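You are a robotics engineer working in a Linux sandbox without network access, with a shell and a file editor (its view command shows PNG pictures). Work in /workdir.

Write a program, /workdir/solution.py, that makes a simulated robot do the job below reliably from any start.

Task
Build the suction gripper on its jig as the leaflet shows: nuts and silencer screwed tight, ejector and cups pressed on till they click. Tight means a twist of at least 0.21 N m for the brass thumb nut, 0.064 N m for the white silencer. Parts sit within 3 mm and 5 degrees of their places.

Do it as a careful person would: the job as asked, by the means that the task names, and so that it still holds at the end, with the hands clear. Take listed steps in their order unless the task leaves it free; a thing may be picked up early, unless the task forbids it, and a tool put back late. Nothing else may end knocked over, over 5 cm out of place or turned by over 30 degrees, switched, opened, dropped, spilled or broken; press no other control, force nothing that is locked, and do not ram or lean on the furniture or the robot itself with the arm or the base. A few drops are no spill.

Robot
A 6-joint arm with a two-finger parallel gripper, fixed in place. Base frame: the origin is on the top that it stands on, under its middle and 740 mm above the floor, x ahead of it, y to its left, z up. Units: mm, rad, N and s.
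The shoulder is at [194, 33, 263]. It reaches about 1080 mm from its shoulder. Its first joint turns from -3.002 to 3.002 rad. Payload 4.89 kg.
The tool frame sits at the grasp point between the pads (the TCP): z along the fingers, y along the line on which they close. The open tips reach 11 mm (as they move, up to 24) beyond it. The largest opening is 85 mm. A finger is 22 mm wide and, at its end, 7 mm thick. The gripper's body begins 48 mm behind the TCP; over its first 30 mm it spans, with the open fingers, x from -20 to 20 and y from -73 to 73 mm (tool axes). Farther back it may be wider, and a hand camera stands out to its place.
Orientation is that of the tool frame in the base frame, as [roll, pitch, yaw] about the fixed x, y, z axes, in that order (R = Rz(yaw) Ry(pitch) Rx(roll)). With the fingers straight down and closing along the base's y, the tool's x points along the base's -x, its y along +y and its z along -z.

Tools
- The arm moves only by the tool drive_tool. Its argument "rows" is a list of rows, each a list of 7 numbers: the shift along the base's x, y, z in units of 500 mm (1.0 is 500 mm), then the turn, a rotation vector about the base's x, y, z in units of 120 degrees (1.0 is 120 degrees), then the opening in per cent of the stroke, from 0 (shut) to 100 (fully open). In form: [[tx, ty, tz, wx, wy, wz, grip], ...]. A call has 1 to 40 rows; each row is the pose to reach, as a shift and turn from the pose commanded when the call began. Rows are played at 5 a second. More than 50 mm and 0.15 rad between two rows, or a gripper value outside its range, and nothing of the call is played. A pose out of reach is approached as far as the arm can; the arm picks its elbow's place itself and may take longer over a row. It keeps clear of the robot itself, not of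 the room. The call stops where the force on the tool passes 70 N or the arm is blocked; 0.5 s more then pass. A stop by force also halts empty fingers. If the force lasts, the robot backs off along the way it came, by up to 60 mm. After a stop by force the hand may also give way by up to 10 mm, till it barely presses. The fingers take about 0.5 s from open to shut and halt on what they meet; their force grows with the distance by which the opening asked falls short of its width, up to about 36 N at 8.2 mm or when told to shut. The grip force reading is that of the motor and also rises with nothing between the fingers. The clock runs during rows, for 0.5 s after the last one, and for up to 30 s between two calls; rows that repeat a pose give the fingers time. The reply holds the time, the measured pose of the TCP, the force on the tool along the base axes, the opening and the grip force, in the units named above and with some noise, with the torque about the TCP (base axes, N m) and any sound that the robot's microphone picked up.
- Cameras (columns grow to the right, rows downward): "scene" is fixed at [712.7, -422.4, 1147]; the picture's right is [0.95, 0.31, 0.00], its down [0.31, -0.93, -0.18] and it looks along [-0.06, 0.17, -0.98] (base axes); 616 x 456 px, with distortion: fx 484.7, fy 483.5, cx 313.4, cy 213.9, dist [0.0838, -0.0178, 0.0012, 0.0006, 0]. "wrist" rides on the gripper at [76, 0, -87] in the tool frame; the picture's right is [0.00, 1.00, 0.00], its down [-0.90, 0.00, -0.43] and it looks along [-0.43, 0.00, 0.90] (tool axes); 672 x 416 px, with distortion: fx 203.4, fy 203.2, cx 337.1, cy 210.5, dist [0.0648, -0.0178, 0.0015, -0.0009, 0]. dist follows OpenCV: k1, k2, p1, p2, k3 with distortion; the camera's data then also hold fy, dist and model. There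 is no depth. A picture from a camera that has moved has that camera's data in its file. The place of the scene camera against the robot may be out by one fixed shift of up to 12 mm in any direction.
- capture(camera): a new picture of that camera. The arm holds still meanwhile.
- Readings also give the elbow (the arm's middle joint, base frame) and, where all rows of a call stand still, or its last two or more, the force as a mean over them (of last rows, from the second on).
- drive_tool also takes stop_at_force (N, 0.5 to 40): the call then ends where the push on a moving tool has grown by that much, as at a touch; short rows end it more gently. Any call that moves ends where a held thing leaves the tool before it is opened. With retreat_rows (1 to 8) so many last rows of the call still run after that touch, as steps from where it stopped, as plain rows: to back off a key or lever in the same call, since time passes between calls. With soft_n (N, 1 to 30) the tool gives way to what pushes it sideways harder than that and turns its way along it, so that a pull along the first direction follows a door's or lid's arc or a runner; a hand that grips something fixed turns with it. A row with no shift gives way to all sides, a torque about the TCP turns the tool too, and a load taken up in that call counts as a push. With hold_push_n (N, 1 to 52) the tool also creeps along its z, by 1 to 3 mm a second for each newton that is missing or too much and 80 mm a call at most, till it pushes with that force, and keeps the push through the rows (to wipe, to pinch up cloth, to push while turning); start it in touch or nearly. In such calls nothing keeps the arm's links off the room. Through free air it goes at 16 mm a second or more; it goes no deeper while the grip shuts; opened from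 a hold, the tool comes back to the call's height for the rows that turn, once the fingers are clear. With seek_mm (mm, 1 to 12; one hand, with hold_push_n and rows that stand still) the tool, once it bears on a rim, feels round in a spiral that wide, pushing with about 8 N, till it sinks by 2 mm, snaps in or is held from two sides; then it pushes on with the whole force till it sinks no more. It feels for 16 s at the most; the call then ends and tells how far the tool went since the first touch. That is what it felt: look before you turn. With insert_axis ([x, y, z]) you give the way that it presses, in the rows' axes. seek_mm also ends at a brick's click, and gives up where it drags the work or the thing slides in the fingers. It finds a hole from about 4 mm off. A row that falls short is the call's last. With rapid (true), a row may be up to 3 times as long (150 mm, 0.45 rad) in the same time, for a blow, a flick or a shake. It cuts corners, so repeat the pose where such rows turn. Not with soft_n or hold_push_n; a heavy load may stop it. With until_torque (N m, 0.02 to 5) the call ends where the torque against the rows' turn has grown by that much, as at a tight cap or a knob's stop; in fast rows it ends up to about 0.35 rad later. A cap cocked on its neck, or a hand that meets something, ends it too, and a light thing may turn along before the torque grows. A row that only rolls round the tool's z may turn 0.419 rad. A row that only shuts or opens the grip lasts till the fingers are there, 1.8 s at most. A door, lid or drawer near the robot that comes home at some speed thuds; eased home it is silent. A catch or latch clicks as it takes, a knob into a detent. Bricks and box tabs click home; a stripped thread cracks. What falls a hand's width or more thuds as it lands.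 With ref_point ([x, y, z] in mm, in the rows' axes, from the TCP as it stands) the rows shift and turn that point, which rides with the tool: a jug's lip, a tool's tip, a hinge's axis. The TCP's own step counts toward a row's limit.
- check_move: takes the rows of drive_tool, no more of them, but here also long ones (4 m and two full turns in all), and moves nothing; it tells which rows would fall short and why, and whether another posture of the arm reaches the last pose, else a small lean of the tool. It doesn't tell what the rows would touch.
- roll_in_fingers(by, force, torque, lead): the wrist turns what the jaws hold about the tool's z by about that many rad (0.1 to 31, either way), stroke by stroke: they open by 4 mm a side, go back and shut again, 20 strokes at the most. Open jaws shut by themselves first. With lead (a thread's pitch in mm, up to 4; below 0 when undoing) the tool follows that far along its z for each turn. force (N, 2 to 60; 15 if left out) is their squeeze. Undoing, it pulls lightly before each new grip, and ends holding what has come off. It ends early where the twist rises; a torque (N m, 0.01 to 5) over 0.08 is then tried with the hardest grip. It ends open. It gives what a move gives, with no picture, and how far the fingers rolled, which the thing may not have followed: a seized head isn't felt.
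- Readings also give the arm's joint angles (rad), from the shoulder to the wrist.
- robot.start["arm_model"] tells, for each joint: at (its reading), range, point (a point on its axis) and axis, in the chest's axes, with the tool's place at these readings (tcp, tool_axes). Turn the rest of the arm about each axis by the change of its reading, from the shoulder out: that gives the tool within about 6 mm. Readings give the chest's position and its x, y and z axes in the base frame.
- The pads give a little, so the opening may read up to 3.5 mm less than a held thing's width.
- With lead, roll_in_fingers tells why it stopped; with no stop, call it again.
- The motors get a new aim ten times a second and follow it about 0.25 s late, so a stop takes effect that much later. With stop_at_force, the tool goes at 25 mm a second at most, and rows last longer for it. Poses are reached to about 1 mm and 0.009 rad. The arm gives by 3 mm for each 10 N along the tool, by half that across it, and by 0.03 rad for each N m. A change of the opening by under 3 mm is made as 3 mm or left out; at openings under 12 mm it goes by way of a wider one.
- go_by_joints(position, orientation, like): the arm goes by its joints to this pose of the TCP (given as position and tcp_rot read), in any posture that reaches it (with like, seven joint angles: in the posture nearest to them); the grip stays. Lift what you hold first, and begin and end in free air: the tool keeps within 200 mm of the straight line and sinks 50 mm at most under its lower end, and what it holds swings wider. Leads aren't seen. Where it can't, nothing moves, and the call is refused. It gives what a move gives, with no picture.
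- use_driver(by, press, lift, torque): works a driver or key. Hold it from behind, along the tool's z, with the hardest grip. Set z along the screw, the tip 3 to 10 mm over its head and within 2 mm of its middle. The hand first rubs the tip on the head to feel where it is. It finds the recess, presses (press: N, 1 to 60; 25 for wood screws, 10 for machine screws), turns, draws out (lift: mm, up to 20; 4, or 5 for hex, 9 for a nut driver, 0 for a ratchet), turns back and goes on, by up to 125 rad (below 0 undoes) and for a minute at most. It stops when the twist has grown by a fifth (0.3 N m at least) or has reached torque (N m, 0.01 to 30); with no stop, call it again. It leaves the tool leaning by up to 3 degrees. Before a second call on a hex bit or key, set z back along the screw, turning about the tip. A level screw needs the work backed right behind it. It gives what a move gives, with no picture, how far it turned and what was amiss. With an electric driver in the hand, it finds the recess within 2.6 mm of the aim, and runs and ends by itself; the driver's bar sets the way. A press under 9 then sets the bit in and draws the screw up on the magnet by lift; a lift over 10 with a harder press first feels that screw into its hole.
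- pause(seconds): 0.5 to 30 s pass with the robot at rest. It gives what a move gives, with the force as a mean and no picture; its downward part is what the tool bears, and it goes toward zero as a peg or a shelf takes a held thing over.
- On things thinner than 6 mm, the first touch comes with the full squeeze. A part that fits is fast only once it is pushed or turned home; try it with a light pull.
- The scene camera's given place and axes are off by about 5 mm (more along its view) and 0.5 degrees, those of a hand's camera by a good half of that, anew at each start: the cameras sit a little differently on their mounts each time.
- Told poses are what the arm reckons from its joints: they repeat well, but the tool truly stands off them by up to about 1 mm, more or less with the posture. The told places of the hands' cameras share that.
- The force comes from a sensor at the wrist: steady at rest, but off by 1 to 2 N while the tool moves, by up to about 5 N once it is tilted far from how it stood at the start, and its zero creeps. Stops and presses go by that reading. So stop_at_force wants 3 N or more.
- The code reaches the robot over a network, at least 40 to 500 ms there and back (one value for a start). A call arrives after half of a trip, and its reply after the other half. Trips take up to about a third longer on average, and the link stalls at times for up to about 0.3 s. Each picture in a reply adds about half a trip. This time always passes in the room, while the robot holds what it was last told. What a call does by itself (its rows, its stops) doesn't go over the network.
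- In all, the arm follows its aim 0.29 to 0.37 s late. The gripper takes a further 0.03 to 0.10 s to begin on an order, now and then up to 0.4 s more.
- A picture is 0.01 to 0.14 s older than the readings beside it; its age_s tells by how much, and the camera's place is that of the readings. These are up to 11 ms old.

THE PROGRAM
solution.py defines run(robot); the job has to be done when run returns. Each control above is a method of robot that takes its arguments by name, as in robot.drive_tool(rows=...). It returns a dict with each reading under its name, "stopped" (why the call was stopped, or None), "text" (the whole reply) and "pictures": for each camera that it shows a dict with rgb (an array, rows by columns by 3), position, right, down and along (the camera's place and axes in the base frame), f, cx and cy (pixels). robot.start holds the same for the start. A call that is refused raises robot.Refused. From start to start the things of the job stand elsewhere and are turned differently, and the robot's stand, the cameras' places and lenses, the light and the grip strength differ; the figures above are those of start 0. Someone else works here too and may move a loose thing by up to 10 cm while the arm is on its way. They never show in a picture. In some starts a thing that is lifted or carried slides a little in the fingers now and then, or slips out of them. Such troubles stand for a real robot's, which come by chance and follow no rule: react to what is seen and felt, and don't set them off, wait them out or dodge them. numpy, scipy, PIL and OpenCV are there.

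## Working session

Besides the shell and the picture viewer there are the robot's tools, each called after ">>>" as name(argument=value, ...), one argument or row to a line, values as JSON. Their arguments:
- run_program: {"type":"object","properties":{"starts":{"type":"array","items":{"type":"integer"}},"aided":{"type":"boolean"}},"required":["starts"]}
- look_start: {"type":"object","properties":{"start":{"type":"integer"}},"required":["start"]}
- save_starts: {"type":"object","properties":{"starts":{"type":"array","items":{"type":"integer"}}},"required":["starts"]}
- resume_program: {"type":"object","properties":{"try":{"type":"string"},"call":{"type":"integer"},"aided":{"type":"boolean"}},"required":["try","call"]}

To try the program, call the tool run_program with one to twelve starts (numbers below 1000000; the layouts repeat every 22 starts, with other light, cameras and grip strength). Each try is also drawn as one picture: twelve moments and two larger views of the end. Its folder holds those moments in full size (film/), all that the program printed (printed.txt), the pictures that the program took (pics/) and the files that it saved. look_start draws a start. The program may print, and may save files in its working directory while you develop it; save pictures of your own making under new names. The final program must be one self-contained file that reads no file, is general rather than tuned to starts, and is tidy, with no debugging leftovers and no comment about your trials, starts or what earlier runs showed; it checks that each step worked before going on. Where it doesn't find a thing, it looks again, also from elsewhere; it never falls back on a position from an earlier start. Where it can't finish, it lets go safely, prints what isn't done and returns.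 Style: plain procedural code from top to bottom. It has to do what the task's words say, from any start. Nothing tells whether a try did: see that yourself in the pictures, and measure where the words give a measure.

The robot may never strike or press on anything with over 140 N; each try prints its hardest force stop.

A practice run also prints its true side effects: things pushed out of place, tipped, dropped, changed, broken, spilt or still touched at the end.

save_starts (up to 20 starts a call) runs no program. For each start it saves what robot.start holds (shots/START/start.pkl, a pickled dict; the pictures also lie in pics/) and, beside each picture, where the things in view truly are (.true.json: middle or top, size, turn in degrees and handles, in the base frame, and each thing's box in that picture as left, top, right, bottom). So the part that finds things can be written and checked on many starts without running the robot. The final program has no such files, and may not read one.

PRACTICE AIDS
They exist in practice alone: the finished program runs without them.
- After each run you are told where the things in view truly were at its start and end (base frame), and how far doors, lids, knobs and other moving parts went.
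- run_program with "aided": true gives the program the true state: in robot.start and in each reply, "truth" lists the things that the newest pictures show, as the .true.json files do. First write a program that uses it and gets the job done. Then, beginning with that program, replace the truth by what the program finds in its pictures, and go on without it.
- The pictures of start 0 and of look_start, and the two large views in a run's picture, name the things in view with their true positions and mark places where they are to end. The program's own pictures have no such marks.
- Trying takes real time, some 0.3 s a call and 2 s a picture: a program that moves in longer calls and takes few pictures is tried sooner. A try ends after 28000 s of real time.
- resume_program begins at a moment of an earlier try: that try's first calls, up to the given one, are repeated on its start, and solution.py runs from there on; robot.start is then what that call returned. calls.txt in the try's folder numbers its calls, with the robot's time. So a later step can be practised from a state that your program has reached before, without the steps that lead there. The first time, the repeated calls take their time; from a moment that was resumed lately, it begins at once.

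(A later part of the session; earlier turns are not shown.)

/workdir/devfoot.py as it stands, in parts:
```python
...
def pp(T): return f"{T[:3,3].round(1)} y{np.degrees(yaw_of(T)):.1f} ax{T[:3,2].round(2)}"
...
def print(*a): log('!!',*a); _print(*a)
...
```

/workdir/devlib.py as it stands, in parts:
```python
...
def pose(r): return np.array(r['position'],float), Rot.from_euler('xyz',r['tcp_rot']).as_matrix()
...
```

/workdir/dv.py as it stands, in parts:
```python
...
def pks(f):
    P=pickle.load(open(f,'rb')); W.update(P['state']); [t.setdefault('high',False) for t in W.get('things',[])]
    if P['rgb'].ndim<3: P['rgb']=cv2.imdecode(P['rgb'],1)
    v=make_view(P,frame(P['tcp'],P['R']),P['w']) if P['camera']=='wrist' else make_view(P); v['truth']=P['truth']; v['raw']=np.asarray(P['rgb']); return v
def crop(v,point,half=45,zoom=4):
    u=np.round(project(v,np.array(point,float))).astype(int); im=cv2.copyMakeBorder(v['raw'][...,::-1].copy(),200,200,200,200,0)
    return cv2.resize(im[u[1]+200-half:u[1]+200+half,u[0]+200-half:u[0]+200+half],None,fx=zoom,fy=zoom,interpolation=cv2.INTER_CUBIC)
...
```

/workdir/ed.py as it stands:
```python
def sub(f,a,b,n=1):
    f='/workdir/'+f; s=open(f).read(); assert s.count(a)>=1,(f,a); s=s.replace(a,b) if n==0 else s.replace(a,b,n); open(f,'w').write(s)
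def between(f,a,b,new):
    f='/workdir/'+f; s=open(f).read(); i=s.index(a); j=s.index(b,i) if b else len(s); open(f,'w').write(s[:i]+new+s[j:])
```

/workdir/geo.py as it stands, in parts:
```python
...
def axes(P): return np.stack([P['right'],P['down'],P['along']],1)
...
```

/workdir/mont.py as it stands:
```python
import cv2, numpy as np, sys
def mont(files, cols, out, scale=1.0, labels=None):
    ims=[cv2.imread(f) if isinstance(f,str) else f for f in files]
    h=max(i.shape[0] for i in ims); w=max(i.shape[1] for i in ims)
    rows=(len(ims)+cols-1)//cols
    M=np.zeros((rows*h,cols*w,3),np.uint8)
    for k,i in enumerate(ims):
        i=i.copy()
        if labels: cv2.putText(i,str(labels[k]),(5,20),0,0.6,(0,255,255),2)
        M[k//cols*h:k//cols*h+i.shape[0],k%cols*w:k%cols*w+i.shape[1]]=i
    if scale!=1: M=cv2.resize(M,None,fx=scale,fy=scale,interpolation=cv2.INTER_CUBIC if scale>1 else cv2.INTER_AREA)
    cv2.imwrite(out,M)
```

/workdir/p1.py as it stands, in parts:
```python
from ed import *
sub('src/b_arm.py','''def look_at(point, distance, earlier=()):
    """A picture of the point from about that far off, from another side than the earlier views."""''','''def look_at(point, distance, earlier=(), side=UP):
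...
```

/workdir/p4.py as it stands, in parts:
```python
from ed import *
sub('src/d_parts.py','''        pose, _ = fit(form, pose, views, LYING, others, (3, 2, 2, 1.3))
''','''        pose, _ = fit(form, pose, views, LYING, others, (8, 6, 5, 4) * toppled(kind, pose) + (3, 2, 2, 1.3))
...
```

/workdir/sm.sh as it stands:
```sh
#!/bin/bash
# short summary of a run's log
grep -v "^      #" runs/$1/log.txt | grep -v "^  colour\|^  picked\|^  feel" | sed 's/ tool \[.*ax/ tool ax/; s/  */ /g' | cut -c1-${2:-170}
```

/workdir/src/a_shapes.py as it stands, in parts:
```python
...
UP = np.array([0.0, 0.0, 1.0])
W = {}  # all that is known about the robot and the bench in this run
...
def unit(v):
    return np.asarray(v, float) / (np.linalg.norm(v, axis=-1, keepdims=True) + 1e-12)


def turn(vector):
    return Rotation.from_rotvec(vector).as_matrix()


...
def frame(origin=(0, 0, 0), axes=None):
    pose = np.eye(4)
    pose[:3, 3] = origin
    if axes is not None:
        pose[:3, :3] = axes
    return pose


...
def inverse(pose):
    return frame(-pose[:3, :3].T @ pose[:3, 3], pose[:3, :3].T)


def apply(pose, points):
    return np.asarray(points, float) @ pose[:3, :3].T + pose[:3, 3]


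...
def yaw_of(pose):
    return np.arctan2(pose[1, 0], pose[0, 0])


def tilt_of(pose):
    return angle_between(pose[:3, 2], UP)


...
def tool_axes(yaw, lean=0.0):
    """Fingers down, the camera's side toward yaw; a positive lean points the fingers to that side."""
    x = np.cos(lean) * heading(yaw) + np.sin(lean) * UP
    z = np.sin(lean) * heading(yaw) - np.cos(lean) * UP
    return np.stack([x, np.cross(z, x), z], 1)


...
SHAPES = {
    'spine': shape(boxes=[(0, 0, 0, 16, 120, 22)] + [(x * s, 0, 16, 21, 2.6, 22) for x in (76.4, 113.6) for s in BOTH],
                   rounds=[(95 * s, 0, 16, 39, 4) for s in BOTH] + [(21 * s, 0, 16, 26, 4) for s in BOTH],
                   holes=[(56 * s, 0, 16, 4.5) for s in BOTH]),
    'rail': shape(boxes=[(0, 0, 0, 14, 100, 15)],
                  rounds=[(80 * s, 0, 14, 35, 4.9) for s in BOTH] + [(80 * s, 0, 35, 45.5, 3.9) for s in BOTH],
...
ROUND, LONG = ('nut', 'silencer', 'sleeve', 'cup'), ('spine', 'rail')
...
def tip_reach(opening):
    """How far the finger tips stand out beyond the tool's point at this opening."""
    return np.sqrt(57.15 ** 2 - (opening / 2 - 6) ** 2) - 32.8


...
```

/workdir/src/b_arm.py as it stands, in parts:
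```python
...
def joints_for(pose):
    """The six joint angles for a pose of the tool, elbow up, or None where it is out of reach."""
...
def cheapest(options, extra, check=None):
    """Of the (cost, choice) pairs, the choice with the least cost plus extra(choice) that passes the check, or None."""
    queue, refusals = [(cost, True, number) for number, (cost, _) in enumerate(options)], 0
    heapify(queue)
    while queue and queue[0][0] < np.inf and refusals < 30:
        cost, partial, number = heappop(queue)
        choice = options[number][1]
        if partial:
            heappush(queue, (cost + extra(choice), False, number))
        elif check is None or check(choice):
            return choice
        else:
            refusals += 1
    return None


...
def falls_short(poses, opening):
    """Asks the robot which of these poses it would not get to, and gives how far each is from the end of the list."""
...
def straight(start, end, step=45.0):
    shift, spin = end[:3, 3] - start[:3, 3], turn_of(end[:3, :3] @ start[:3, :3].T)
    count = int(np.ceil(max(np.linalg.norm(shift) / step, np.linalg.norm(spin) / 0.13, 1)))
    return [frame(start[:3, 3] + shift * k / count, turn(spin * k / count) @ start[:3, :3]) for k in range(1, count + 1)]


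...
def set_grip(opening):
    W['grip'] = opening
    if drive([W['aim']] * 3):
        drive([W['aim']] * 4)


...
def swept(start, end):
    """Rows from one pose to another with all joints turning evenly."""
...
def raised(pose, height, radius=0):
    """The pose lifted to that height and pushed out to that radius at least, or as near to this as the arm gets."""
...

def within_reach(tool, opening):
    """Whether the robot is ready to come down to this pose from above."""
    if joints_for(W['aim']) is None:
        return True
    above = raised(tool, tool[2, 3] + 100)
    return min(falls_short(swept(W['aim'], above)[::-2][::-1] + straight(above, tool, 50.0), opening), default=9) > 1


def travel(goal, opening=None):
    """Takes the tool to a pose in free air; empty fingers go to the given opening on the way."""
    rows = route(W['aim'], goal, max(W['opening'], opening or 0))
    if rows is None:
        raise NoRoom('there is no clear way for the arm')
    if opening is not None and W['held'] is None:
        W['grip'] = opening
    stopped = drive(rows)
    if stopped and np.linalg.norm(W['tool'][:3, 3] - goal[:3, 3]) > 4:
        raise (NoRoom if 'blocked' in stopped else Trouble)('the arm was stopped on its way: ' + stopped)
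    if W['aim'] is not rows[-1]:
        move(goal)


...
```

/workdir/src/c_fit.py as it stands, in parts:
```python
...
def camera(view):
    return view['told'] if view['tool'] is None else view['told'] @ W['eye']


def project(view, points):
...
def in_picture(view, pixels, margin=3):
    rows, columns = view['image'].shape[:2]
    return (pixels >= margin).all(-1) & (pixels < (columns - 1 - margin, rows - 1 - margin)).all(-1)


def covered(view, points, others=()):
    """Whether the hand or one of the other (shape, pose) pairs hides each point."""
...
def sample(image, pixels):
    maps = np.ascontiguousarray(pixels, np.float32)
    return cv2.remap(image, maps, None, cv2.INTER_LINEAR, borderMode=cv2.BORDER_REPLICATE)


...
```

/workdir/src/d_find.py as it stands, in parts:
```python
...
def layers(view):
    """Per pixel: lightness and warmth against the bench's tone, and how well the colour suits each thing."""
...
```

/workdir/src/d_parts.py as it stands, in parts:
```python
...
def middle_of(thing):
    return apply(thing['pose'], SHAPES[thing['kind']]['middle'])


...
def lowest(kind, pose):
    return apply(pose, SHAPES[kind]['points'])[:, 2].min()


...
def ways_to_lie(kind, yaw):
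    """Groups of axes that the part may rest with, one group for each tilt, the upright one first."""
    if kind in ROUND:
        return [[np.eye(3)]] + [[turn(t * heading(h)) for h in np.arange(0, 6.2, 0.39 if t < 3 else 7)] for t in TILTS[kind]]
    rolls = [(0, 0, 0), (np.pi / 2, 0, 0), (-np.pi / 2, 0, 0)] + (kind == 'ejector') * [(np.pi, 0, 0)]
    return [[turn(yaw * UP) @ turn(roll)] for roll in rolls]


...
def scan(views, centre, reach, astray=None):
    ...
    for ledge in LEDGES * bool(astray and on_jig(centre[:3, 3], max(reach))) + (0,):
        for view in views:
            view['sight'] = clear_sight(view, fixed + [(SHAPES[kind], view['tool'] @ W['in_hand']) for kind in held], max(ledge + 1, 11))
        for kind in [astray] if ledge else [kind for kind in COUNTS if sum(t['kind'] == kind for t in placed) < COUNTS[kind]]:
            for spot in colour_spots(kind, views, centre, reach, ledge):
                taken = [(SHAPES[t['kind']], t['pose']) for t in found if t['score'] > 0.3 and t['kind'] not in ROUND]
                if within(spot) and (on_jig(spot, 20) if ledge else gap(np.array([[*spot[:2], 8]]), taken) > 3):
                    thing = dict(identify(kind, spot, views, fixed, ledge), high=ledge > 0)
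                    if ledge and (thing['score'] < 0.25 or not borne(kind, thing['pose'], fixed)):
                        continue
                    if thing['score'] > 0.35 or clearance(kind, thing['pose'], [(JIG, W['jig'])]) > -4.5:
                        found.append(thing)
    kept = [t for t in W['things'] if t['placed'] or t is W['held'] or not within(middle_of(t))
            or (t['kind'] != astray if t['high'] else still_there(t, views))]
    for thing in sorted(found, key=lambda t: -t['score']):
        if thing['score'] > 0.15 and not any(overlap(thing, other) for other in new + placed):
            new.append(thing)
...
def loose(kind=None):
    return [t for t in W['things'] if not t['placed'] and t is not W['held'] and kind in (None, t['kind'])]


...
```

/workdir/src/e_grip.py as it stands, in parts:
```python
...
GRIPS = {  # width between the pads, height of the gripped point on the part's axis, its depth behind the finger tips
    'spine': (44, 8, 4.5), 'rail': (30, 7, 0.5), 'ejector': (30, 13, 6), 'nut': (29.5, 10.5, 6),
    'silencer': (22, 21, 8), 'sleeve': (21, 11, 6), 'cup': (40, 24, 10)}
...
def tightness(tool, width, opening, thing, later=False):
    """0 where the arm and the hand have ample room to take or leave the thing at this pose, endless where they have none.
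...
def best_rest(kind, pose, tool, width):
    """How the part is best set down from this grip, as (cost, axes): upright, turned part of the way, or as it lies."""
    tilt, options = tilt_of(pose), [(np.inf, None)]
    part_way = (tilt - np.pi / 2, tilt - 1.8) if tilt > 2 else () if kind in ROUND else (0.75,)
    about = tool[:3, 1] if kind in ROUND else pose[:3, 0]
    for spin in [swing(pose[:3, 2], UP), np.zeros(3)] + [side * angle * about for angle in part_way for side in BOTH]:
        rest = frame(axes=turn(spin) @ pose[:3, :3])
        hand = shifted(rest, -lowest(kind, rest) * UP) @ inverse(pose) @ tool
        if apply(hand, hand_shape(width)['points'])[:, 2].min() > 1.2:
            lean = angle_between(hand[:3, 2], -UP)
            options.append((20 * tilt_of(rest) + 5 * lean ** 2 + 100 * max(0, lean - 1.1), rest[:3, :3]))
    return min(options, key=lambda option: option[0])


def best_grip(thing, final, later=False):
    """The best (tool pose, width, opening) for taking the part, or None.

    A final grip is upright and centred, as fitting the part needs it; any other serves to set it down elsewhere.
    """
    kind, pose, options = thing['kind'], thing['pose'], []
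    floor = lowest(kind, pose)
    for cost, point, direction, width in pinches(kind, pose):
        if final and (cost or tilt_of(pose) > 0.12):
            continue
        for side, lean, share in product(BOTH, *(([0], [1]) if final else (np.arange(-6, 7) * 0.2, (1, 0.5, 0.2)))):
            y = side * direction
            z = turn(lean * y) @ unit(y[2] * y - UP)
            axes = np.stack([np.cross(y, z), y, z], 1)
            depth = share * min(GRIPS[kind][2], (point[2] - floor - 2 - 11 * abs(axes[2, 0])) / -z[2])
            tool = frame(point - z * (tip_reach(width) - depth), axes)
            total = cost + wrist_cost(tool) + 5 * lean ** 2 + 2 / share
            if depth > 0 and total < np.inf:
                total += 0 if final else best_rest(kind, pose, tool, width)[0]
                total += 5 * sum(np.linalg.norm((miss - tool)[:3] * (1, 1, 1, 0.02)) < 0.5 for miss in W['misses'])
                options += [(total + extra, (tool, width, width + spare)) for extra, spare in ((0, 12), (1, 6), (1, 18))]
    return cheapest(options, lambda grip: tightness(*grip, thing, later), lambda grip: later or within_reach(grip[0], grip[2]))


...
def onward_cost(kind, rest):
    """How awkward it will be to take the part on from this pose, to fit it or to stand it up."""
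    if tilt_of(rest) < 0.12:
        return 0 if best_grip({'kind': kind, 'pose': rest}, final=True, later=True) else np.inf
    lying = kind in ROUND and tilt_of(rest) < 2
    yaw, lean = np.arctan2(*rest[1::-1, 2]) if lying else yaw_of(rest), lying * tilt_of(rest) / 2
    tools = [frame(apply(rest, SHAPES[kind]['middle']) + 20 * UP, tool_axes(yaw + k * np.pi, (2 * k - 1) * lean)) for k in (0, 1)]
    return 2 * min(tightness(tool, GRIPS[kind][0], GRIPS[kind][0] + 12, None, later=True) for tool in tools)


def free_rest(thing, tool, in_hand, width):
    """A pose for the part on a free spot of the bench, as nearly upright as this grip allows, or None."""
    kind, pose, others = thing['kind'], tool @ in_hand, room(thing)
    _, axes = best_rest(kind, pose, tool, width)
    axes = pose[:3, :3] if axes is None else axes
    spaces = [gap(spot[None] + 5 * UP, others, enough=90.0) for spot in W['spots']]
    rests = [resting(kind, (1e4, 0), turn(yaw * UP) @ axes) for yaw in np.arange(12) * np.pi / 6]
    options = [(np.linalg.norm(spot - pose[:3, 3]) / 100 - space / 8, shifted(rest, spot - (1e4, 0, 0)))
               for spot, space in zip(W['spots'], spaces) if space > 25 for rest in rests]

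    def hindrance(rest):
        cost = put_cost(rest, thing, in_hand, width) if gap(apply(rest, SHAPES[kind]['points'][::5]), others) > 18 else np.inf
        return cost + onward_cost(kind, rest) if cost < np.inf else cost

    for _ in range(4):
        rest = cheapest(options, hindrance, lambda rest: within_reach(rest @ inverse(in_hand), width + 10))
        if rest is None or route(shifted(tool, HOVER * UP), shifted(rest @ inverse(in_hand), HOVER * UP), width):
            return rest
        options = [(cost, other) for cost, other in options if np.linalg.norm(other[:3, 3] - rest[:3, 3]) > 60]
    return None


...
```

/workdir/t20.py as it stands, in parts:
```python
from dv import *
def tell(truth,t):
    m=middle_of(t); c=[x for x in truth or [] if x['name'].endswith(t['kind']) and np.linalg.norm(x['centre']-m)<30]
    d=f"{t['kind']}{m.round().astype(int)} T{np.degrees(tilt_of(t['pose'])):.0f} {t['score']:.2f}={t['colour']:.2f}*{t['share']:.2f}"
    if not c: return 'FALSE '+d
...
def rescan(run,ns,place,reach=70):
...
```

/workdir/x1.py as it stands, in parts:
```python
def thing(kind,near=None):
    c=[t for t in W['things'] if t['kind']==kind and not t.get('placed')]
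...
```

View /workdir/v/a.png

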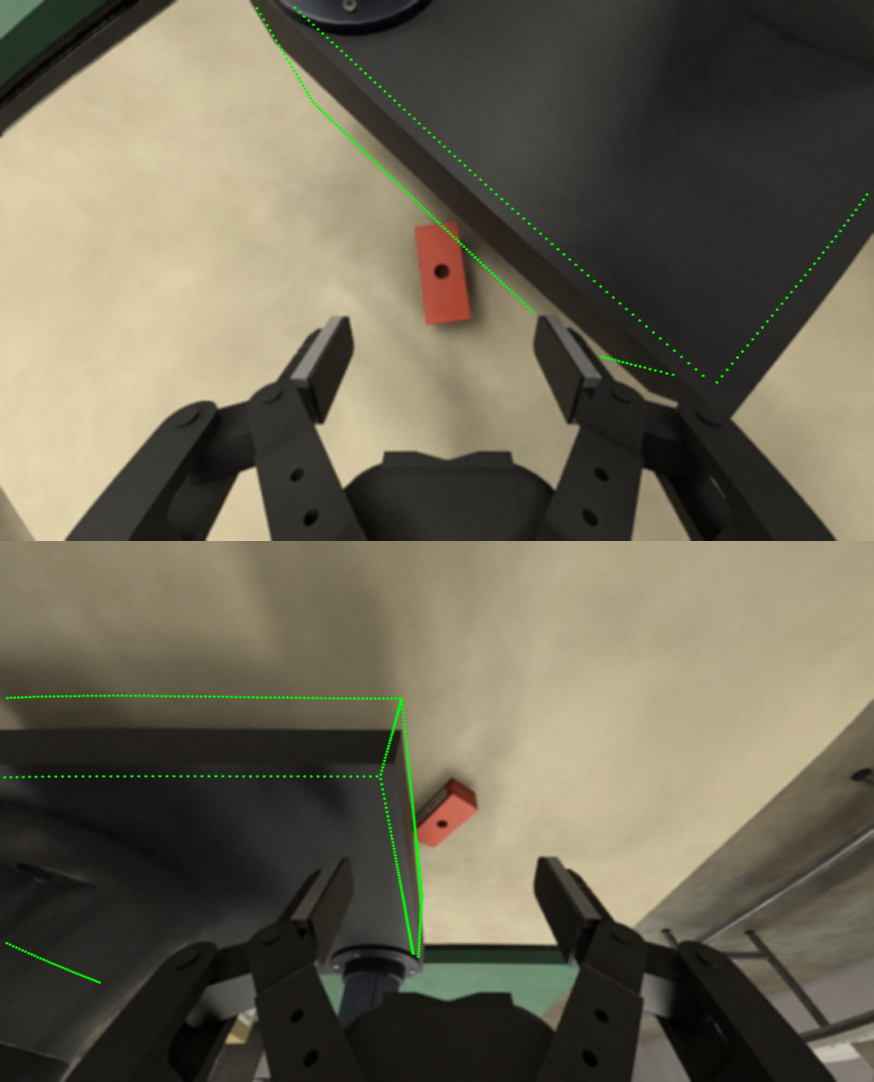

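```bash
cd /workdir && ./sm.sh 036_start126 200 | sed -n '/== mount ejector/,$p' | cut -c1-230 | head -50; sed -n '/== mount ejector/,$p' runs/036_start126/log.txt | sed -n 1,36p | cut -c1-200
```

```text
== mount ejector call 627 t1141.1 real 1298
 scan: ejector[ 95 -280 12] T0 0.85=0.87*0.77 
 pick ejector[ 95 -280 12] T0 0.85=0.87*0.77 tool ax[-0.03 0.39 -0.92] open 80
 in_hand moved [0.2 0.1 0. ] [ 0. 0. -0.] 
 let go ejector [ 150.8 -310.1 -0.7] y3.8 ax[-0. -0. 1.] tool ax [-0.02 0.39 -0.92]
 scan: ejector[ 151 -311 12] T0 0.89=0.89*0.80 
 pick ejector[ 151 -311 12] T0 0.89=0.89*0.80 tool ax[-0. 0. -1.] open 42
!! Trying again: the ejector has left the fingers.
 scan: sleeve[ 330 -101 10] T0 0.66=0.88*0.56 | ejector[ 144 -278 15] T90 0.55=0.65*0.78 
 scan: ejector[ 144 -278 15] T90 0.54=0.64*0.74 
 pick ejector[ 144 -278 15] T90 0.54=0.64*0.74 tool ax[-0.39 -0.04 -0.92] open 38
 in_hand moved [-0. 0.2 -0. ] [ 0. -0. 0.] 
 let go ejector [ 181.3 -319.8 11. ] y5.4 ax[-0.07 0.73 0.68] tool ax [-0.45 0.59 -0.67]
 scan: ejector[ 180 -291 15] T90 0.53=0.61*0.81 
 pick ejector[ 180 -291 15] T90 0.53=0.61*0.81 tool ax[-0. 0. -1.] open 38
 in_hand moved [-0. 0. 0.8] [-0. 0.1 0. ] 
 let go ejector [ 181.5 -319.5 10.5] y4.3 ax[-0.06 0.73 0.68] tool ax [-0.05 0.68 -0.73]
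 scan: ejector[ 179 -293 14] T90 0.54=0.63*0.75 
 pick ejector[ 179 -293 14] T90 0.54=0.63*0.75 tool ax[ 0. -0. -1.] open 38
 in_hand moved [-0.7 0.1 -0. ] [0. 0. 0.1] 
 let go ejector [ 181.2 -320.3 10.4] y4.5 ax[-0.06 0.73 0.68] tool ax [-0.05 0.68 -0.74]
 scan: ejector[ 178 -290 15] T90 0.54=0.62*0.78 
 pick ejector[ 178 -290 15] T90 0.54=0.62*0.78 tool ax[ 0. -0. -1.] open 38
 in_hand moved [-0. 0.2 0.8] [0. 0. 0.] 
 let go ejector [ 180.9 -319.6 10.2] y4.5 ax[-0.06 0.73 0.68] tool ax [-0.05 0.68 -0.73]
 scan: ejector[ 179 -294 14] T90 0.54=0.64*0.76 
 pick ejector[ 179 -294 14] T90 0.54=0.64*0.76 tool ax[ 0. -0. -1.] open 38
 in_hand moved [-0.6 0.1 -0. ] [0. 0. 0.] 
 let go ejector [ 181.1 -319.7 10.6] y4.5 ax[-0.06 0.73 0.68] tool ax [-0.06 0.68 -0.73]
 scan: ejector[ 179 -289 14] T90 0.54=0.62*0.79 
 pick ejector[ 179 -289 14] T90 0.54=0.62*0.79 tool ax[ 0. -0. -1.] open 38
 in_hand moved [0.4 0.2 0. ] [0. 0. 0.2] 
 let go ejector [ 181.1 -319.5 10.4] y4.4 ax[-0.06 0.73 0.68] tool ax [-0.05 0.68 -0.73]
 scan: ejector[ 179 -295 14] T90 0.54=0.64*0.76 
 pick ejector[ 179 -295 14] T90 0.54=0.64*0.76 tool ax[ 0. -0. -1.] open 38
 in_hand moved [-0. 0.2 -0. ] [0.1 0. 0.1] 
 let go ejector [ 181.6 -320.2 11. ] y4.7 ax[-0.06 0.73 0.68] tool ax [-0.05 0.68 -0.73]
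 scan: ejector[ 179 -290 14] T90 0.53=0.62*0.77 
 pick ejector[ 179 -290 14] T90 0.53=0.62*0.77 tool ax[-0. 0. -1.] open 38
 in_hand moved [-0.4 0.1 0. ] [ 0. 0. -0.] 
 let go ejector [ 182.2 -319.9 10.3] y4.4 ax[-0.06 0.73 0.68] tool ax [-0.05 0.68 -0.73]
 scan: ejector[ 180 -290 14] T90 0.53=0.63*0.75 
 pick ejector[ 180 -290 14] T90 0.53=0.63*0.75 tool ax[ 0. -0. -1.] open 38
 in_hand moved [-0.4 0.2 -0. ] [0. 0.1 0.1] 
 let go ejector [ 181. -319.7 10.5] y4.5 ax[-0.05 0.73 0.68] tool ax [-0.06 0.68 -0.73]
 scan: ejector[ 179 -295 15] T90 0.56=0.62*0.84 
 pick ejector[ 179 -295 15] T90 0.56=0.62*0.84 tool ax[ 0. -0. -1.] open 38
 in_hand moved [-0.4 0.2 0. ] [0. 0. 0.1] 
 let go ejector [ 181.4 -319.7 10.5] y4.6 ax[-0.06 0.73 0.68] tool ax [-0.06 0.68 -0.73]
 scan: ejector[ 179 -292 14] T90 0.52=0.63*0.72 
== mount ejector call 627 t1141.1 real 1298
      #635 drive 13  t1146.6 p[100.5, -299.0, 95.2] F[0.2, -0.9, 1.6] w85.1/0.0
      #636 drive 1  t1147.5 p[100.8, -299.0, 95.2] F[-0.1, -0.6, 1.4] w85.1/0.1
      #637 capture
      #641 drive 20  t1153.3 p[103.0, -307.5, 92.1] F[0.4, -0.6, 1.4] w85.1/0.0
      #642 drive 6  t1155.2 p[103.3, -309.4, 91.4] F[0.1, -0.3, 1.0] w85.1/0.1
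      #643 drive 1  t1156.2 p[103.3, -309.3, 91.4] F[0.0, -0.5, 1.1] w85.1/0.0
      #644 capture
  scan: ejector[  95 -280   12] T0 0.85=0.87*0.77 
  pick ejector[  95 -280   12] T0 0.85=0.87*0.77  tool [  95.8 -283.9   22.4] y93.8 ax[-0.03  0.39 -0.92] open 80
      #648 drive 20  t1163.9 p[96.0, -287.9, 74.7] F[0.8, -0.2, 1.5] w80.5/0.1
      #649 drive 5  t1165.6 p[95.9, -284.1, 72.7] F[1.1, -0.3, 1.8] w80.5/0.0
      #650 drive 1  t1166.6 p[95.9, -284.0, 72.7] F[1.2, 0.0, 1.4] w80.5/0.1
      #651 capture
  colour ejector 0.89 [  95.6 -279.6   -0.7] y3.8 ax[ 0. -0.  1.] 
      #652 drive 1  t1167.9 p[96.2, -283.7, 42.5] F[0.7, -0.3, 1.4] w80.5/0.1
      #653 drive 4 [6] t1169.5 p[96.0, -284.0, 22.7] F[0.3, -0.6, 1.4] w80.5/0.2
      #654 drive 3  t1171.0 p[96.2, -283.8, 22.7] F[0.2, -0.9, 1.4] w68.0/34.0
  picked w68.0 in_hand [-5.2  0.  23.3] y90.0 ax[ 0.39 -0.   -0.92]
      #655 drive 3  t1172.3 p[96.4, -283.1, 72.4] F[0.6, -0.5, 0.3] w68.0/33.4
      #658 drive 4  t1174.7 p[150.9, -314.5, 73.2] F[0.4, -0.9, -0.3] w68.0/34.1
      #659 drive 1  t1175.6 p[150.8, -314.4, 73.2] F[0.0, -1.0, -0.3] w68.0/34.1
      #660 capture
  in_hand moved [0.2 0.1 0. ] [ 0.  0. -0.] 
      #661 drive 1  t1176.9 p[150.9, -314.5, 53.3] F[0.4, -0.3, 0.5] w68.0/33.7
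      #662 drive 5 [5] t1178.6 p[151.0, -314.3, 31.7] F[0.4, -0.4, 0.3] w68.0/33.6
      #663 drive 10 [3.5] t1181.0 p[151.0, -314.5, 22.7] F[-0.4, -0.6, 0.9] w68.0/33.7 stopped in row 9: FORCE
  let go ejector [ 150.8 -310.1   -0.7] y3.8 ax[-0. -0.  1.] tool ax [-0.02  0.39 -0.92]
      #664 drive 3  t1182.5 p[151.0, -314.5, 22.6] F[-0.3, -0.4, 1.3] w78.5/0.0
      #665 drive 4  t1184.1 p[150.8, -314.6, 72.4] F[0.5, -1.4, 0.3] w78.5/0.1
      #669 drive 6  t1186.6 p[150.9, -304.8, 96.2] F[0.2, -0.6, 0.7] w85.1/0.1
      #670 drive 1  t1187.5 p[150.9, -304.8, 96.2] F[0.1, -0.7, 0.5] w85.1/0.0
      #671 capture
      #675 drive 16  t1192.3 p[145.2, -311.7, 96.3] F[0.2, -0.5, 0.3] w85.1/0.2
      #676 drive 1  t1193.3 p[145.2, -311.7, 96.3] F[-0.1, -0.3, 0.3] w85.1/0.0
      #677 capture
```

```bash
cd /workdir && ./sm.sh 036_start126 200 | sed -n '/== mount ejector/,$p' | cut -c1-200 | sed -n 51,82p; grep -n "capture\|!!" runs/036_start126/log.txt | awk -F'#' '{print $2}' | awk '{print $1}' | tr '\n' ' ' | cut -c200-1500
```

```text
 pick ejector[ 179 -292 14] T90 0.52=0.63*0.72 tool ax[ 0. -0. -1.] open 38
 in_hand moved [-0.2 0.1 -0. ] [ 0.1 -0. -0. ] 
 let go ejector [ 181.4 -319.7 10.5] y4.4 ax[-0.05 0.73 0.68] tool ax [-0.05 0.68 -0.73]
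 scan: ejector[ 179 -294 14] T90 0.55=0.62*0.81 
 pick ejector[ 179 -294 14] T90 0.55=0.62*0.81 tool ax[-0. 0. -1.] open 38
 in_hand moved [-0. 0.1 0. ] [0. 0.1 0. ] 
 let go ejector [ 182. -320. 10.4] y4.5 ax[-0.06 0.73 0.68] tool ax [-0.06 0.68 -0.73]
 scan: ejector[ 180 -298 15] T90 0.54=0.63*0.77 
 pick ejector[ 180 -298 15] T90 0.54=0.63*0.77 tool ax[ 0. -0. -1.] open 38
!! Trying again: the ejector has left the fingers.
 scan: ejector[ 177 -263 13] T0 0.77=0.87*0.65 | sleeve[ 330 -101 10] T0 0.71=0.89*0.62 
 scan: ejector[ 177 -263 13] T0 0.78=0.88*0.64 
 pick ejector[ 177 -263 13] T0 0.78=0.88*0.64 tool ax[-0. 0. -1.] open 42
 in_hand moved [-0. 0.2 3.9] [0. 0. 0.1] 
!! Trying again: the ejector does not go in.
 in_hand moved [ 0.2 0.1 -0. ] [ 0. -0. 0.] 
 let go ejector [ 210.6 -400.6 -0.8] y-30.0 ax[-0. -0. 1.] tool ax [ 0. 0. -1.]
 scan: 
 left_at ejector None None
 scan: ejector[ 211 -401 12] T0 0.78=0.88*0.66 
 pick ejector[ 211 -401 12] T0 0.78=0.88*0.66 tool ax[-0. -0. -1.] open 42
 in_hand moved [ 0.2 -0.1 -0. ] [ 0. -0.1 -0. ] 
!! Trying again: the ejector does not go in.
 in_hand moved [-0.3 0.3 -0. ] [ 0. -0.1 0.2] 
 let go ejector [ 270.5 -491.4 -0.7] y149.3 ax[-0. 0. 1.] tool ax [-0. -0. -1.]
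 scan: 
 left_at ejector None None
 scan: ejector[ 270 -492 12] T0 0.84=0.88*0.73 
 pick ejector[ 270 -492 12] T0 0.84=0.88*0.73 tool ax[ 0. 0. -1.] open 42
 in_hand moved [0.2 0. 0. ] [ 0. -0.1 0. ] 
!! Trying again: the ejector does not go in.
 in_hand moved [-0.4 0.1 0. ] [ 0. -0.1 0.1] 
416 426 453 459 465 471 479 486 492 498 504 513 527 533 538 547 554 560 566 571 580 591 597 603 608 616 627 637 644 651 660 671 677 682  696 704 710 716 722 732 744 755 761 767 777 788 794 800 809 820 826 832 844 855 861 867 876 887 893 899 908 920 926 932 941 952 958 964 976 990 996 1002 1014 1025 1031 1037 1046 1057 1063 1069 1078 1089 1095 1101 1112 1125 1131 1137  1149 1155 1161 1167 1177 1184 1193  1228 1239 1245 1255 1261 1266 1274  1309 1323 1329 1335 1341 1346 1354  1389 1404 1410 1416 1422 1427 1435  1470 1483 1489 1495 1501 1506 1514  1549 1562 1568 1574 1580 1585 1593  1628 1641 1647 1653 1659 1664 1674  1709 1723 1729 1735 1741 1746 1755  1790 1803 1809 1815 1821 1826 1835  1870 1883 1889 1895 1901 1906 1914   1949 1960 1966 1980 1986  
```

```bash
cd /workdir && python3 - <<'EOF'
from dv import *
ims=[]
for n,p in ((637,(95,-280,13)),(644,(95,-280,13)),(716,(144,-278,13)),(722,(144,-278,13)),(755,(180,-291,13)),(761,(180,-291,13)),(788,(180,-291,13)),(794,(180,-291,13)),(1167,(177,-263,13)),(1177,(177,-263,13)),(1255,(211,-401,13)),(1261,(211,-401,13))):
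    v=pks(f'runs/036_start126/v{n:04d}.pkl'); ims.append(crop(v,p,50,3))
cv2.imwrite('v/a.png',np.vstack([np.hstack(ims[i:i+4]) for i in (0,4,8)]))
EOF
```

```text
(no output)
```

View /workdir/v/a.png

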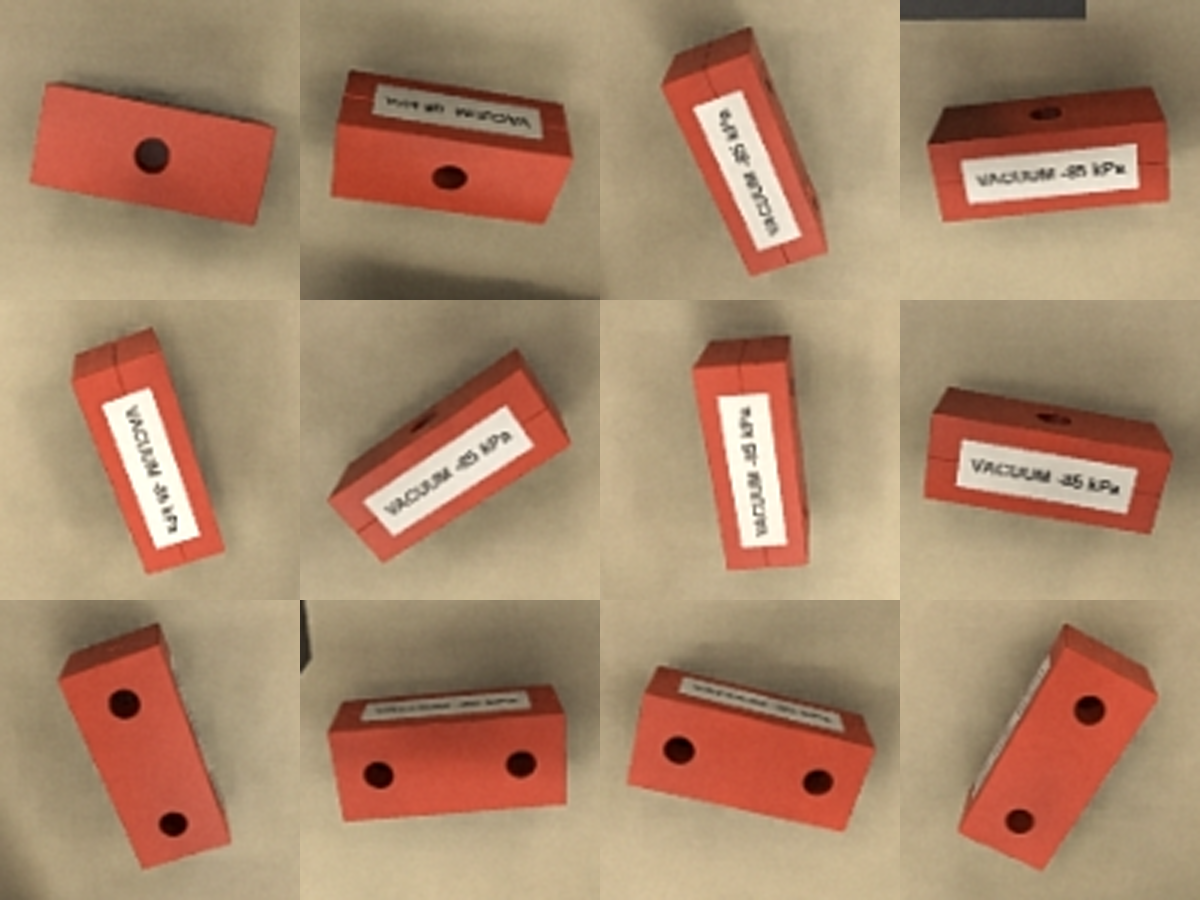

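```bash
cd /workdir && ./sm.sh 036_start128 330 | sed -n 5,75p | cut -c1-250
```

```text
 scan: rail[ 580 -237 23] T0 0.79=0.86*0.69 | sleeve[ 962 -269 11] T0 0.74=0.87*0.69 | sleeve[ 773 -265 11] T0 0.74=0.86*0.69 | nut[ 721 -269 8] T0 0.73=0.85*0.70 | sleeve[ 901 -273 11] T0 0.73=0.88*0.66 | rail[375 -54 23] T0 0.72=0.84*0.62 | sleeve[
== lay_out call 88 t64.8 real 193
 scan: sleeve[ 900 -272 11] T0 0.82=0.92*0.74 | sleeve[ 961 -269 11] T0 0.80=0.91*0.73 | silencer[ 980 -191 19] T90 0.35=0.61*0.46 
 pick sleeve[ 961 -269 11] T0 0.80=0.91*0.73 tool ax[ 0.17 0.1 -0.98] open 33
 in_hand moved [0.4 0. 0. ] [ 0. -0. 0.] 
 let go sleeve [ 941.5 -239.6 0.1] y-0.1 ax[0. 0. 1.] tool ax [ 0.17 0.1 -0.98]
 scan: ejector[ 308 -117 13] T0 0.79=0.82*0.75 | rail[375 -54 23] T0 0.76=0.87*0.63 
 pick rail[375 -54 23] T0 0.76=0.87*0.63 tool ax[ 0. -0. -1.] open 42
!! Trying again: the rail has left the fingers.
 scan: nut[812 106 8] T0 0.80=0.89*0.76 | cup[749 81 17] T0 0.70=0.85*0.66 | cup[ 900 -108 25] T0 0.68=0.83*0.65 | rail[922 33 23] T0 0.57=0.83*0.62 
 scan: sleeve[688 -7 11] T0 0.78=0.88*0.74 
 pick sleeve[688 -7 11] T0 0.78=0.88*0.74 tool ax[-0.56 -0. -0.83] open 33
 in_hand moved [ 0.3 -0.1 0. ] [-0. -0. -0.] 
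 let go sleeve [760.2 149.9 0.1] y-0.1 ax[ 0. -0. 1.] tool ax [-0.56 0. -0.83]
 scan: cup[ 696 -153 16] T54 0.62=0.87*0.65 
 pick cup[ 696 -153 16] T54 0.62=0.87*0.65 tool ax[ 0. 0. -1.] open 52
 in_hand moved [-0. -0. 0.] [-0. -0. -0.] 
 let go cup [ 430.5 -241. -0.1] y-93.9 ax[0. 0. 1.] tool ax [-0.14 0.79 -0.59]
 scan: sleeve[ 900 -272 11] T0 0.80=0.90*0.75 | cup[ 858 -275 17] T180 0.62=0.87*0.57 
 pick cup[ 858 -275 17] T180 0.62=0.87*0.57 tool ax[ 0.36 0.43 -0.83] open 52
 in_hand moved [ 0.4 -0. 0. ] [ 0. 0. -0.] 
 let go cup [ 831.8 -226.5 22.1] y-39.8 ax[-0.64 -0.77 0. ] tool ax [-0.53 -0.63 -0.57]
 scan: sleeve[ 772 -265 11] T0 0.79=0.89*0.74 | cup[ 824 -236 16] T78 0.51=0.76*0.58 
 pick cup[ 824 -236 16] T78 0.51=0.76*0.58 tool ax[ 0.36 0.43 -0.83] open 52
 in_hand moved [-0.3 0. -0. ] [ 0. 0. -0.] 
 let go cup [ 821.2 -269.6 2.3] y127.7 ax[0. 0.01 1. ] tool ax [ 0.52 -0.45 -0.73]
 scan: sleeve[ 942 -240 11] T0 0.79=0.89*0.75 | silencer[ 980 -190 19] T91 0.39=0.66*0.48 
 scan: sleeve[ 942 -240 11] T0 0.77=0.91*0.68 | silencer[ 980 -190 19] T90 0.38=0.64*0.43 
 pick silencer[ 980 -190 19] T90 0.38=0.64*0.43 tool ax[ 0.24 0.51 -0.83] open 34
 in_hand moved [-4.2 0.1 5.9] [0. 0.1 0. ] 
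 let go silencer [370.6 29. -4.1] y-151.3 ax[-0. -0. 1.] tool ax [-0.05 0.82 -0.57]
== mount spine call 373 t528.7 real 870
 scan: spine[ 253 -234 19] T0 0.67=0.81*0.58 
 pick spine[ 253 -234 19] T0 0.67=0.81*0.58 tool ax[ 0. -0. -1.] open 56
 in_hand moved [ 0.1 -0.3 -0. ] [-0. -0.1 -0.2] 
 in after 3 calls at [ 0.1 0.1 -0.3]
 let go spine [550.7 -60.1 39.7] y0.4 ax[-0. 0. 1.] tool ax [ 0. -0. -1.]
== mount rail call 406 t570.6 real 905
 scan: rail[ 580 -237 22] T0 0.75=0.85*0.65 
 pick rail[ 580 -237 22] T0 0.75=0.85*0.65 tool ax[ 0. -0. -1.] open 42
 in_hand moved [ 0.2 0. -0. ] [-0. 0.1 0.1] 
 in after 6 calls at [-1.3 -0.5 -0.5]
 let go rail [455. -61.1 55.4] y90.5 ax[-0. -0. 1.] tool ax [ 0. 0.01 -1. ]
== mount rail call 444 t618.8 real 944
 scan: rail[922 34 22] T1 0.58=0.85*0.61 
 scan: cup[749 82 17] T0 0.78=0.89*0.73 | nut[812 107 8] T0 0.78=0.88*0.74 | sleeve[761 150 11] T0 0.74=0.91*0.65 
 pick nut[812 107 8] T0 0.78=0.88*0.74 tool ax[-0. -0. -1.] open 42
 in_hand moved [-0.1 0. 0. ] [-0. -0. -0.] 
 let go nut [850.1 119.8 -0.1] y0.7 ax[-0. 0. 1.] tool ax [ 0. -0.01 -1. ]
 scan: rail[922 34 22] T0 0.59=0.85*0.61 
!! Trying again: there is no room to move the rail.
 scan: rail[922 34 22] T1 0.59=0.85*0.63 
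!! Trying again: there is no room to move the rail.
 scan: rail[922 34 22] T1 0.58=0.85*0.60 
!! Trying again: there is no room to move the rail.
 scan: rail[922 34 22] T0 0.60=0.86*0.64 
!! Trying again: there is no room to move the rail.
 scan: rail[922 34 22] T1 0.58=0.84*0.61 
!! Trying again: there is no room to move the rail.
 scan: rail[922 34 22] T1 0.60=0.85*0.63 
!! Trying again: there is no room to move the rail.
 scan: rail[922 33 23] T1 0.57=0.85*0.59 
!! Trying again: there is no room to move the rail.
 scan: rail[922 34 22] T1 0.60=0.85*0.63 
!! Trying again: there is no room to move the rail.
 scan: rail[922 34 22] T1 0.59=0.85*0.63 
!! Trying again: there is no room to move the rail.
 scan: rail[922 34 22] T1 0.59=0.84*0.63 
!! Trying again: there is no room to move the rail.
 scan: rail[922 34 22] T1 0.60=0.85*0.63 
!! Trying again: there is no room to move the rail.
```

View /workdir/runs/036_start128/film.png

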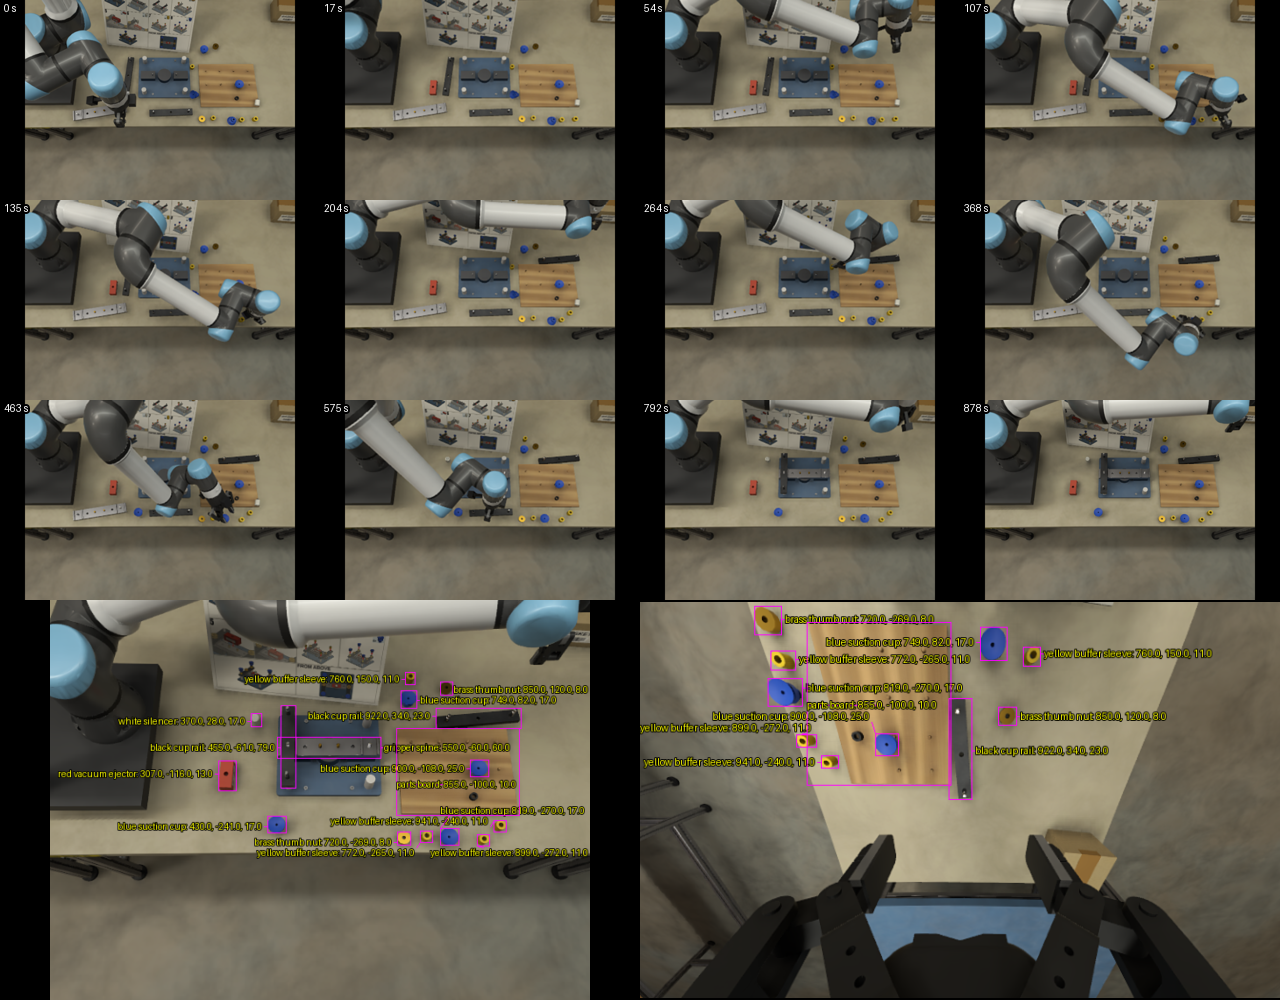

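```bash
cd /workdir && cat > e_tmp.py <<'EOF'
from ed import *
between('src/b_arm.py','def within_reach(','def travel(','''def within_reach(tool, opening):
    """Whether the robot is ready to come down to this pose from above. It judges by the fingers as they stand now."""
    if joints_for(W['aim']) is None:
        return True
    above = raised(tool, tool[2, 3] + 100)
    if min(falls_short(swept(W['aim'], above)[::-2][::-1] + straight(above, tool, 50.0), opening), default=9) > 1:
        return True
    if W['held'] is not None or W['grip'] < opening + 3:
        return False
    set_grip(opening)
    return within_reach(tool, opening)


''')
sub('src/b_arm.py','refusals < 30','refusals < 90')
sub('src/d_parts.py','''    rolls = [(0, 0, 0), (np.pi / 2, 0, 0), (-np.pi / 2, 0, 0)] + (kind == 'ejector') * [(np.pi, 0, 0)]
    return [[turn(yaw * UP) @ turn(roll)] for roll in rolls]
''','''    rolled = [[turn(yaw * UP) @ turn((roll, 0, 0))] for roll in (0, np.pi / 2, -np.pi / 2)]
    return rolled + (kind == 'ejector') * [[turn(h * UP) @ turn((0, np.pi / 2, 0)) for h in np.arange(0, 3.1, 0.39)]]


def by_its_holes(pose, views):
    """The ejector's pose, turned over if the holes say so: its top has one in the middle, its bottom two."""
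    evidence = 0.0
    for view, (side, height) in product(views, ((1, 26), (-1, 0))):
        marks = apply(pose, [(x + dx, 0, height) for x in (-21, 0, 21) for dx in (-1.5, 0, 1.5)])
        pixels, to_eye = project(view, marks), camera(view)[:3, 3] - marks[4]
        if in_picture(view, pixels).all() and not covered(view, marks).any():
            light = sample(layers(view)['light'], pixels[None]).reshape(3, 3).mean(1)
            evidence += side * max(0, side * unit(to_eye) @ pose[:3, 2]) ** 2 * (light @ (0.5, -1, 0.5)) / np.linalg.norm(to_eye)
    return pose if evidence >= 0 else pose @ frame(26 * UP, turn((np.pi, 0, 0)))
''')
sub('src/d_parts.py','''                    if ledge and (thing['score']''','''                    if kind == 'ejector':
                        thing['pose'] = by_its_holes(thing['pose'], views)
                    if ledge and (thing['score']''')
sub('src/e_grip.py',"if tilt > 2 else () if kind in ROUND else (0.75,)","if tilt > 2 else (0.75,) if kind in LONG else ()")
sub('src/e_grip.py','''    floor = lowest(kind, pose)
    for cost''','''    floor, slack = lowest(kind, pose), 5 * (kind in LONG)
    for cost''')
sub('src/e_grip.py','''            depth = share * min(GRIPS[kind][2], (point[2] - floor - 2 - 11 * abs(axes[2, 0])) / -z[2])
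            tool = frame(point - z * (tip_reach(width) - depth), axes)''','''            depth = share * (slack + min(GRIPS[kind][2], (point[2] - floor - 2 - 11 * abs(axes[2, 0])) / -z[2]))
            tool = frame(point - z * (tip_reach(width) + slack - depth), axes)''')
between('src/e_grip.py',"    lying = kind in ROUND and tilt_of(rest) < 2","def free_rest",'''    yaw = yaw_of(rest) if kind in LONG else np.arctan2(*rest[1::-1, 2]) if tilt_of(rest) < 2.8 else yaw_of(rest) + np.pi / 2
    lean, width = (kind not in LONG) * min(tilt_of(rest) / 2, 0.8), 68 if kind == 'ejector' else GRIPS[kind][0]
    tools = [frame(apply(rest, SHAPES[kind]['middle']) + 20 * UP, tool_axes(yaw + k * np.pi, (2 * k - 1) * lean)) for k in (0, 1)]
    return 2 * min(tightness(tool, width, width + 12, None, later=True) for tool in tools)


''')
EOF
python3 e_tmp.py && cat > t51.py <<'EOF'
from t20 import *
for ns,p in (((637,644),(95,-280)),((716,722),(144,-278)),((755,761),(180,-291)),((788,794),(180,-291)),((1167,1177),(177,-263)),((1255,1261),(211,-401))):
    V=rescan('036_start126',ns,p); t=loose('ejector')[0]; print(pp(t['pose']))
V=rescan('036_start128',(452,458),(922,34)) if 0 else None
EOF
python3 t51.py; grep -A12 "== mount rail call 444" runs/036_start128/log.txt | cut -c1-150
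```

```text
3.5s FALSE ejector[  95 -280   12] T0 0.85=0.87*0.77
[  95.49 -279.64   -0.77] yaw 3.76 ax [ 0. -0.  1.]
0.6s FALSE ejector[ 144 -278   15] T90 0.54=0.64*0.75
[ 145.24 -290.73   14.54] yaw 5.53 ax [-0.1   0.99 -0.  ]
1.0s FALSE ejector[ 180 -291   15] T90 0.53=0.61*0.81
[ 180.65 -304.4    14.67] yaw 4.60 ax [-0.08  1.    0.  ]
0.6s FALSE ejector[ 179 -293   14] T90 0.54=0.63*0.75
[ 180.47 -306.16   14.43] yaw 4.45 ax [-0.08  1.   -0.  ]
1.6s FALSE ejector[ 177 -263   13] T180 0.78=0.88*0.64
[ 177.3  -263.05   25.52] yaw 4.29 ax [-0.  0. -1.]
1.2s FALSE ejector[ 211 -401   12] T180 0.79=0.88*0.66
[ 210.69 -400.57   25.27] yaw 150.11 ax [ 0. -0. -1.]
== mount rail call 444 t618.8 real 944
      #448 drive 14  t623.2 p[922.8, 28.5, 107.1] F[0.2, 0.0, -1.2] w84.8/0.0
      #449 drive 1  t624.1 p[922.8, 28.1, 107.2] F[0.0, 0.1, -1.0] w84.8/0.1
      #450 capture
      #454 drive 16  t628.5 p[916.1, 33.7, 106.9] F[0.3, -0.3, -1.2] w84.8/0.0
      #455 drive 1  t629.4 p[916.1, 33.7, 106.9] F[0.4, 0.1, -1.1] w84.8/0.1
      #456 capture
  scan: rail[922  34  22] T1 0.58=0.85*0.61 
      #462 drive 5  t635.0 p[806.2, 107.5, 92.2] F[0.6, 0.3, -1.5] w84.8/0.1
      #463 drive 1  t635.9 p[806.3, 107.3, 92.4] F[0.6, 0.5, -1.7] w84.8/0.0
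      #464 capture
      #468 drive 16  t640.3 p[813.1, 101.4, 92.2] F[-0.3, -0.3, -1.4] w84.8/0.0
      #469 drive 1  t641.2 p[813.1, 101.5, 92.3] F[0.0, -0.1, -1.6] w84.8/0.1
```

```bash
cd /workdir && grep -h "  over " runs/036_start{123,125,127,129,130,131}/log.txt | awk '{print $2,$3,$5}' | sort -k1,1 -k2,2n | awk '{a[$1]=a[$1]" "$2"/"$3} END{for(k in a) print k,a[k]}'; python3 - <<'EOF'
from dv import *
ims=[]
fs=sorted(glob.glob('runs/036_start127/v*.pkl')); seen=[]
for f in fs:
    v=pks(f)
    if v['tool'] is None or 'things' not in W: continue
    E=[t for t in W['things'] if t['kind']=='ejector' and t is not W['held']]
    if not E: continue
    t=E[0]; e=apply(inverse(t['pose']),camera(v)[:3,3]); u=project(v,middle_of(t))
    if in_picture(v,u,30) and np.linalg.norm(e)<260 and abs(e[1])>70 and not covered(v,middle_of(t)[None]).any(): seen.append((e[1],f,crop(v,middle_of(t),50,2)))
seen.sort(key=lambda s:s[0]); print([round(s[0]) for s in seen])
cv2.imwrite('v/a.png',np.hstack([s[2] for s in seen[:3]+seen[-3:]]))
EOF
```

```text
nut  0.72/0.60 0.73/0.67 0.73/0.67 0.74/0.85 0.75/1.02 0.76/0.65 0.76/0.95 0.77/0.87 0.77/0.98 0.79/0.91 0.80/0.95 0.82/0.89
ejector  0.70/0.56 0.70/0.57 0.70/0.57 0.71/0.56 0.71/0.61 0.73/0.63
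cup  0.67/0.21 0.71/0.42 0.72/0.57 0.75/1.05 0.76/0.78 0.77/0.78 0.79/0.98 0.79/0.99 0.80/0.78 0.80/0.99 0.80/1.03 0.80/1.07 0.82/1.12 0.84/1.02 0.84/1.05 0.84/1.40 0.85/0.83 0.85/0.84 0.85/1.10 0.85/1.35 0.85/1.38 0.86/1.39 0.86/1.40 0.86/1.40
silencer  0.46/1.23 0.47/1.25 0.51/1.27 0.52/1.27 0.56/1.24 0.61/1.27
sleeve  0.24/0.02 0.35/0.05 0.38/0.04 0.38/0.06 0.41/0.05 0.41/0.05 0.42/0.05 0.42/0.08 0.43/0.05 0.43/0.05 0.43/0.05 0.44/0.06 0.46/0.07 0.48/0.11 0.49/0.06 0.50/0.09 0.51/0.07 0.53/0.11 0.56/0.13 0.56/0.14 0.58/0.13 0.59/0.11 0.61/0.13 0.70/0.16
[-73, 127, 133, 156]
```

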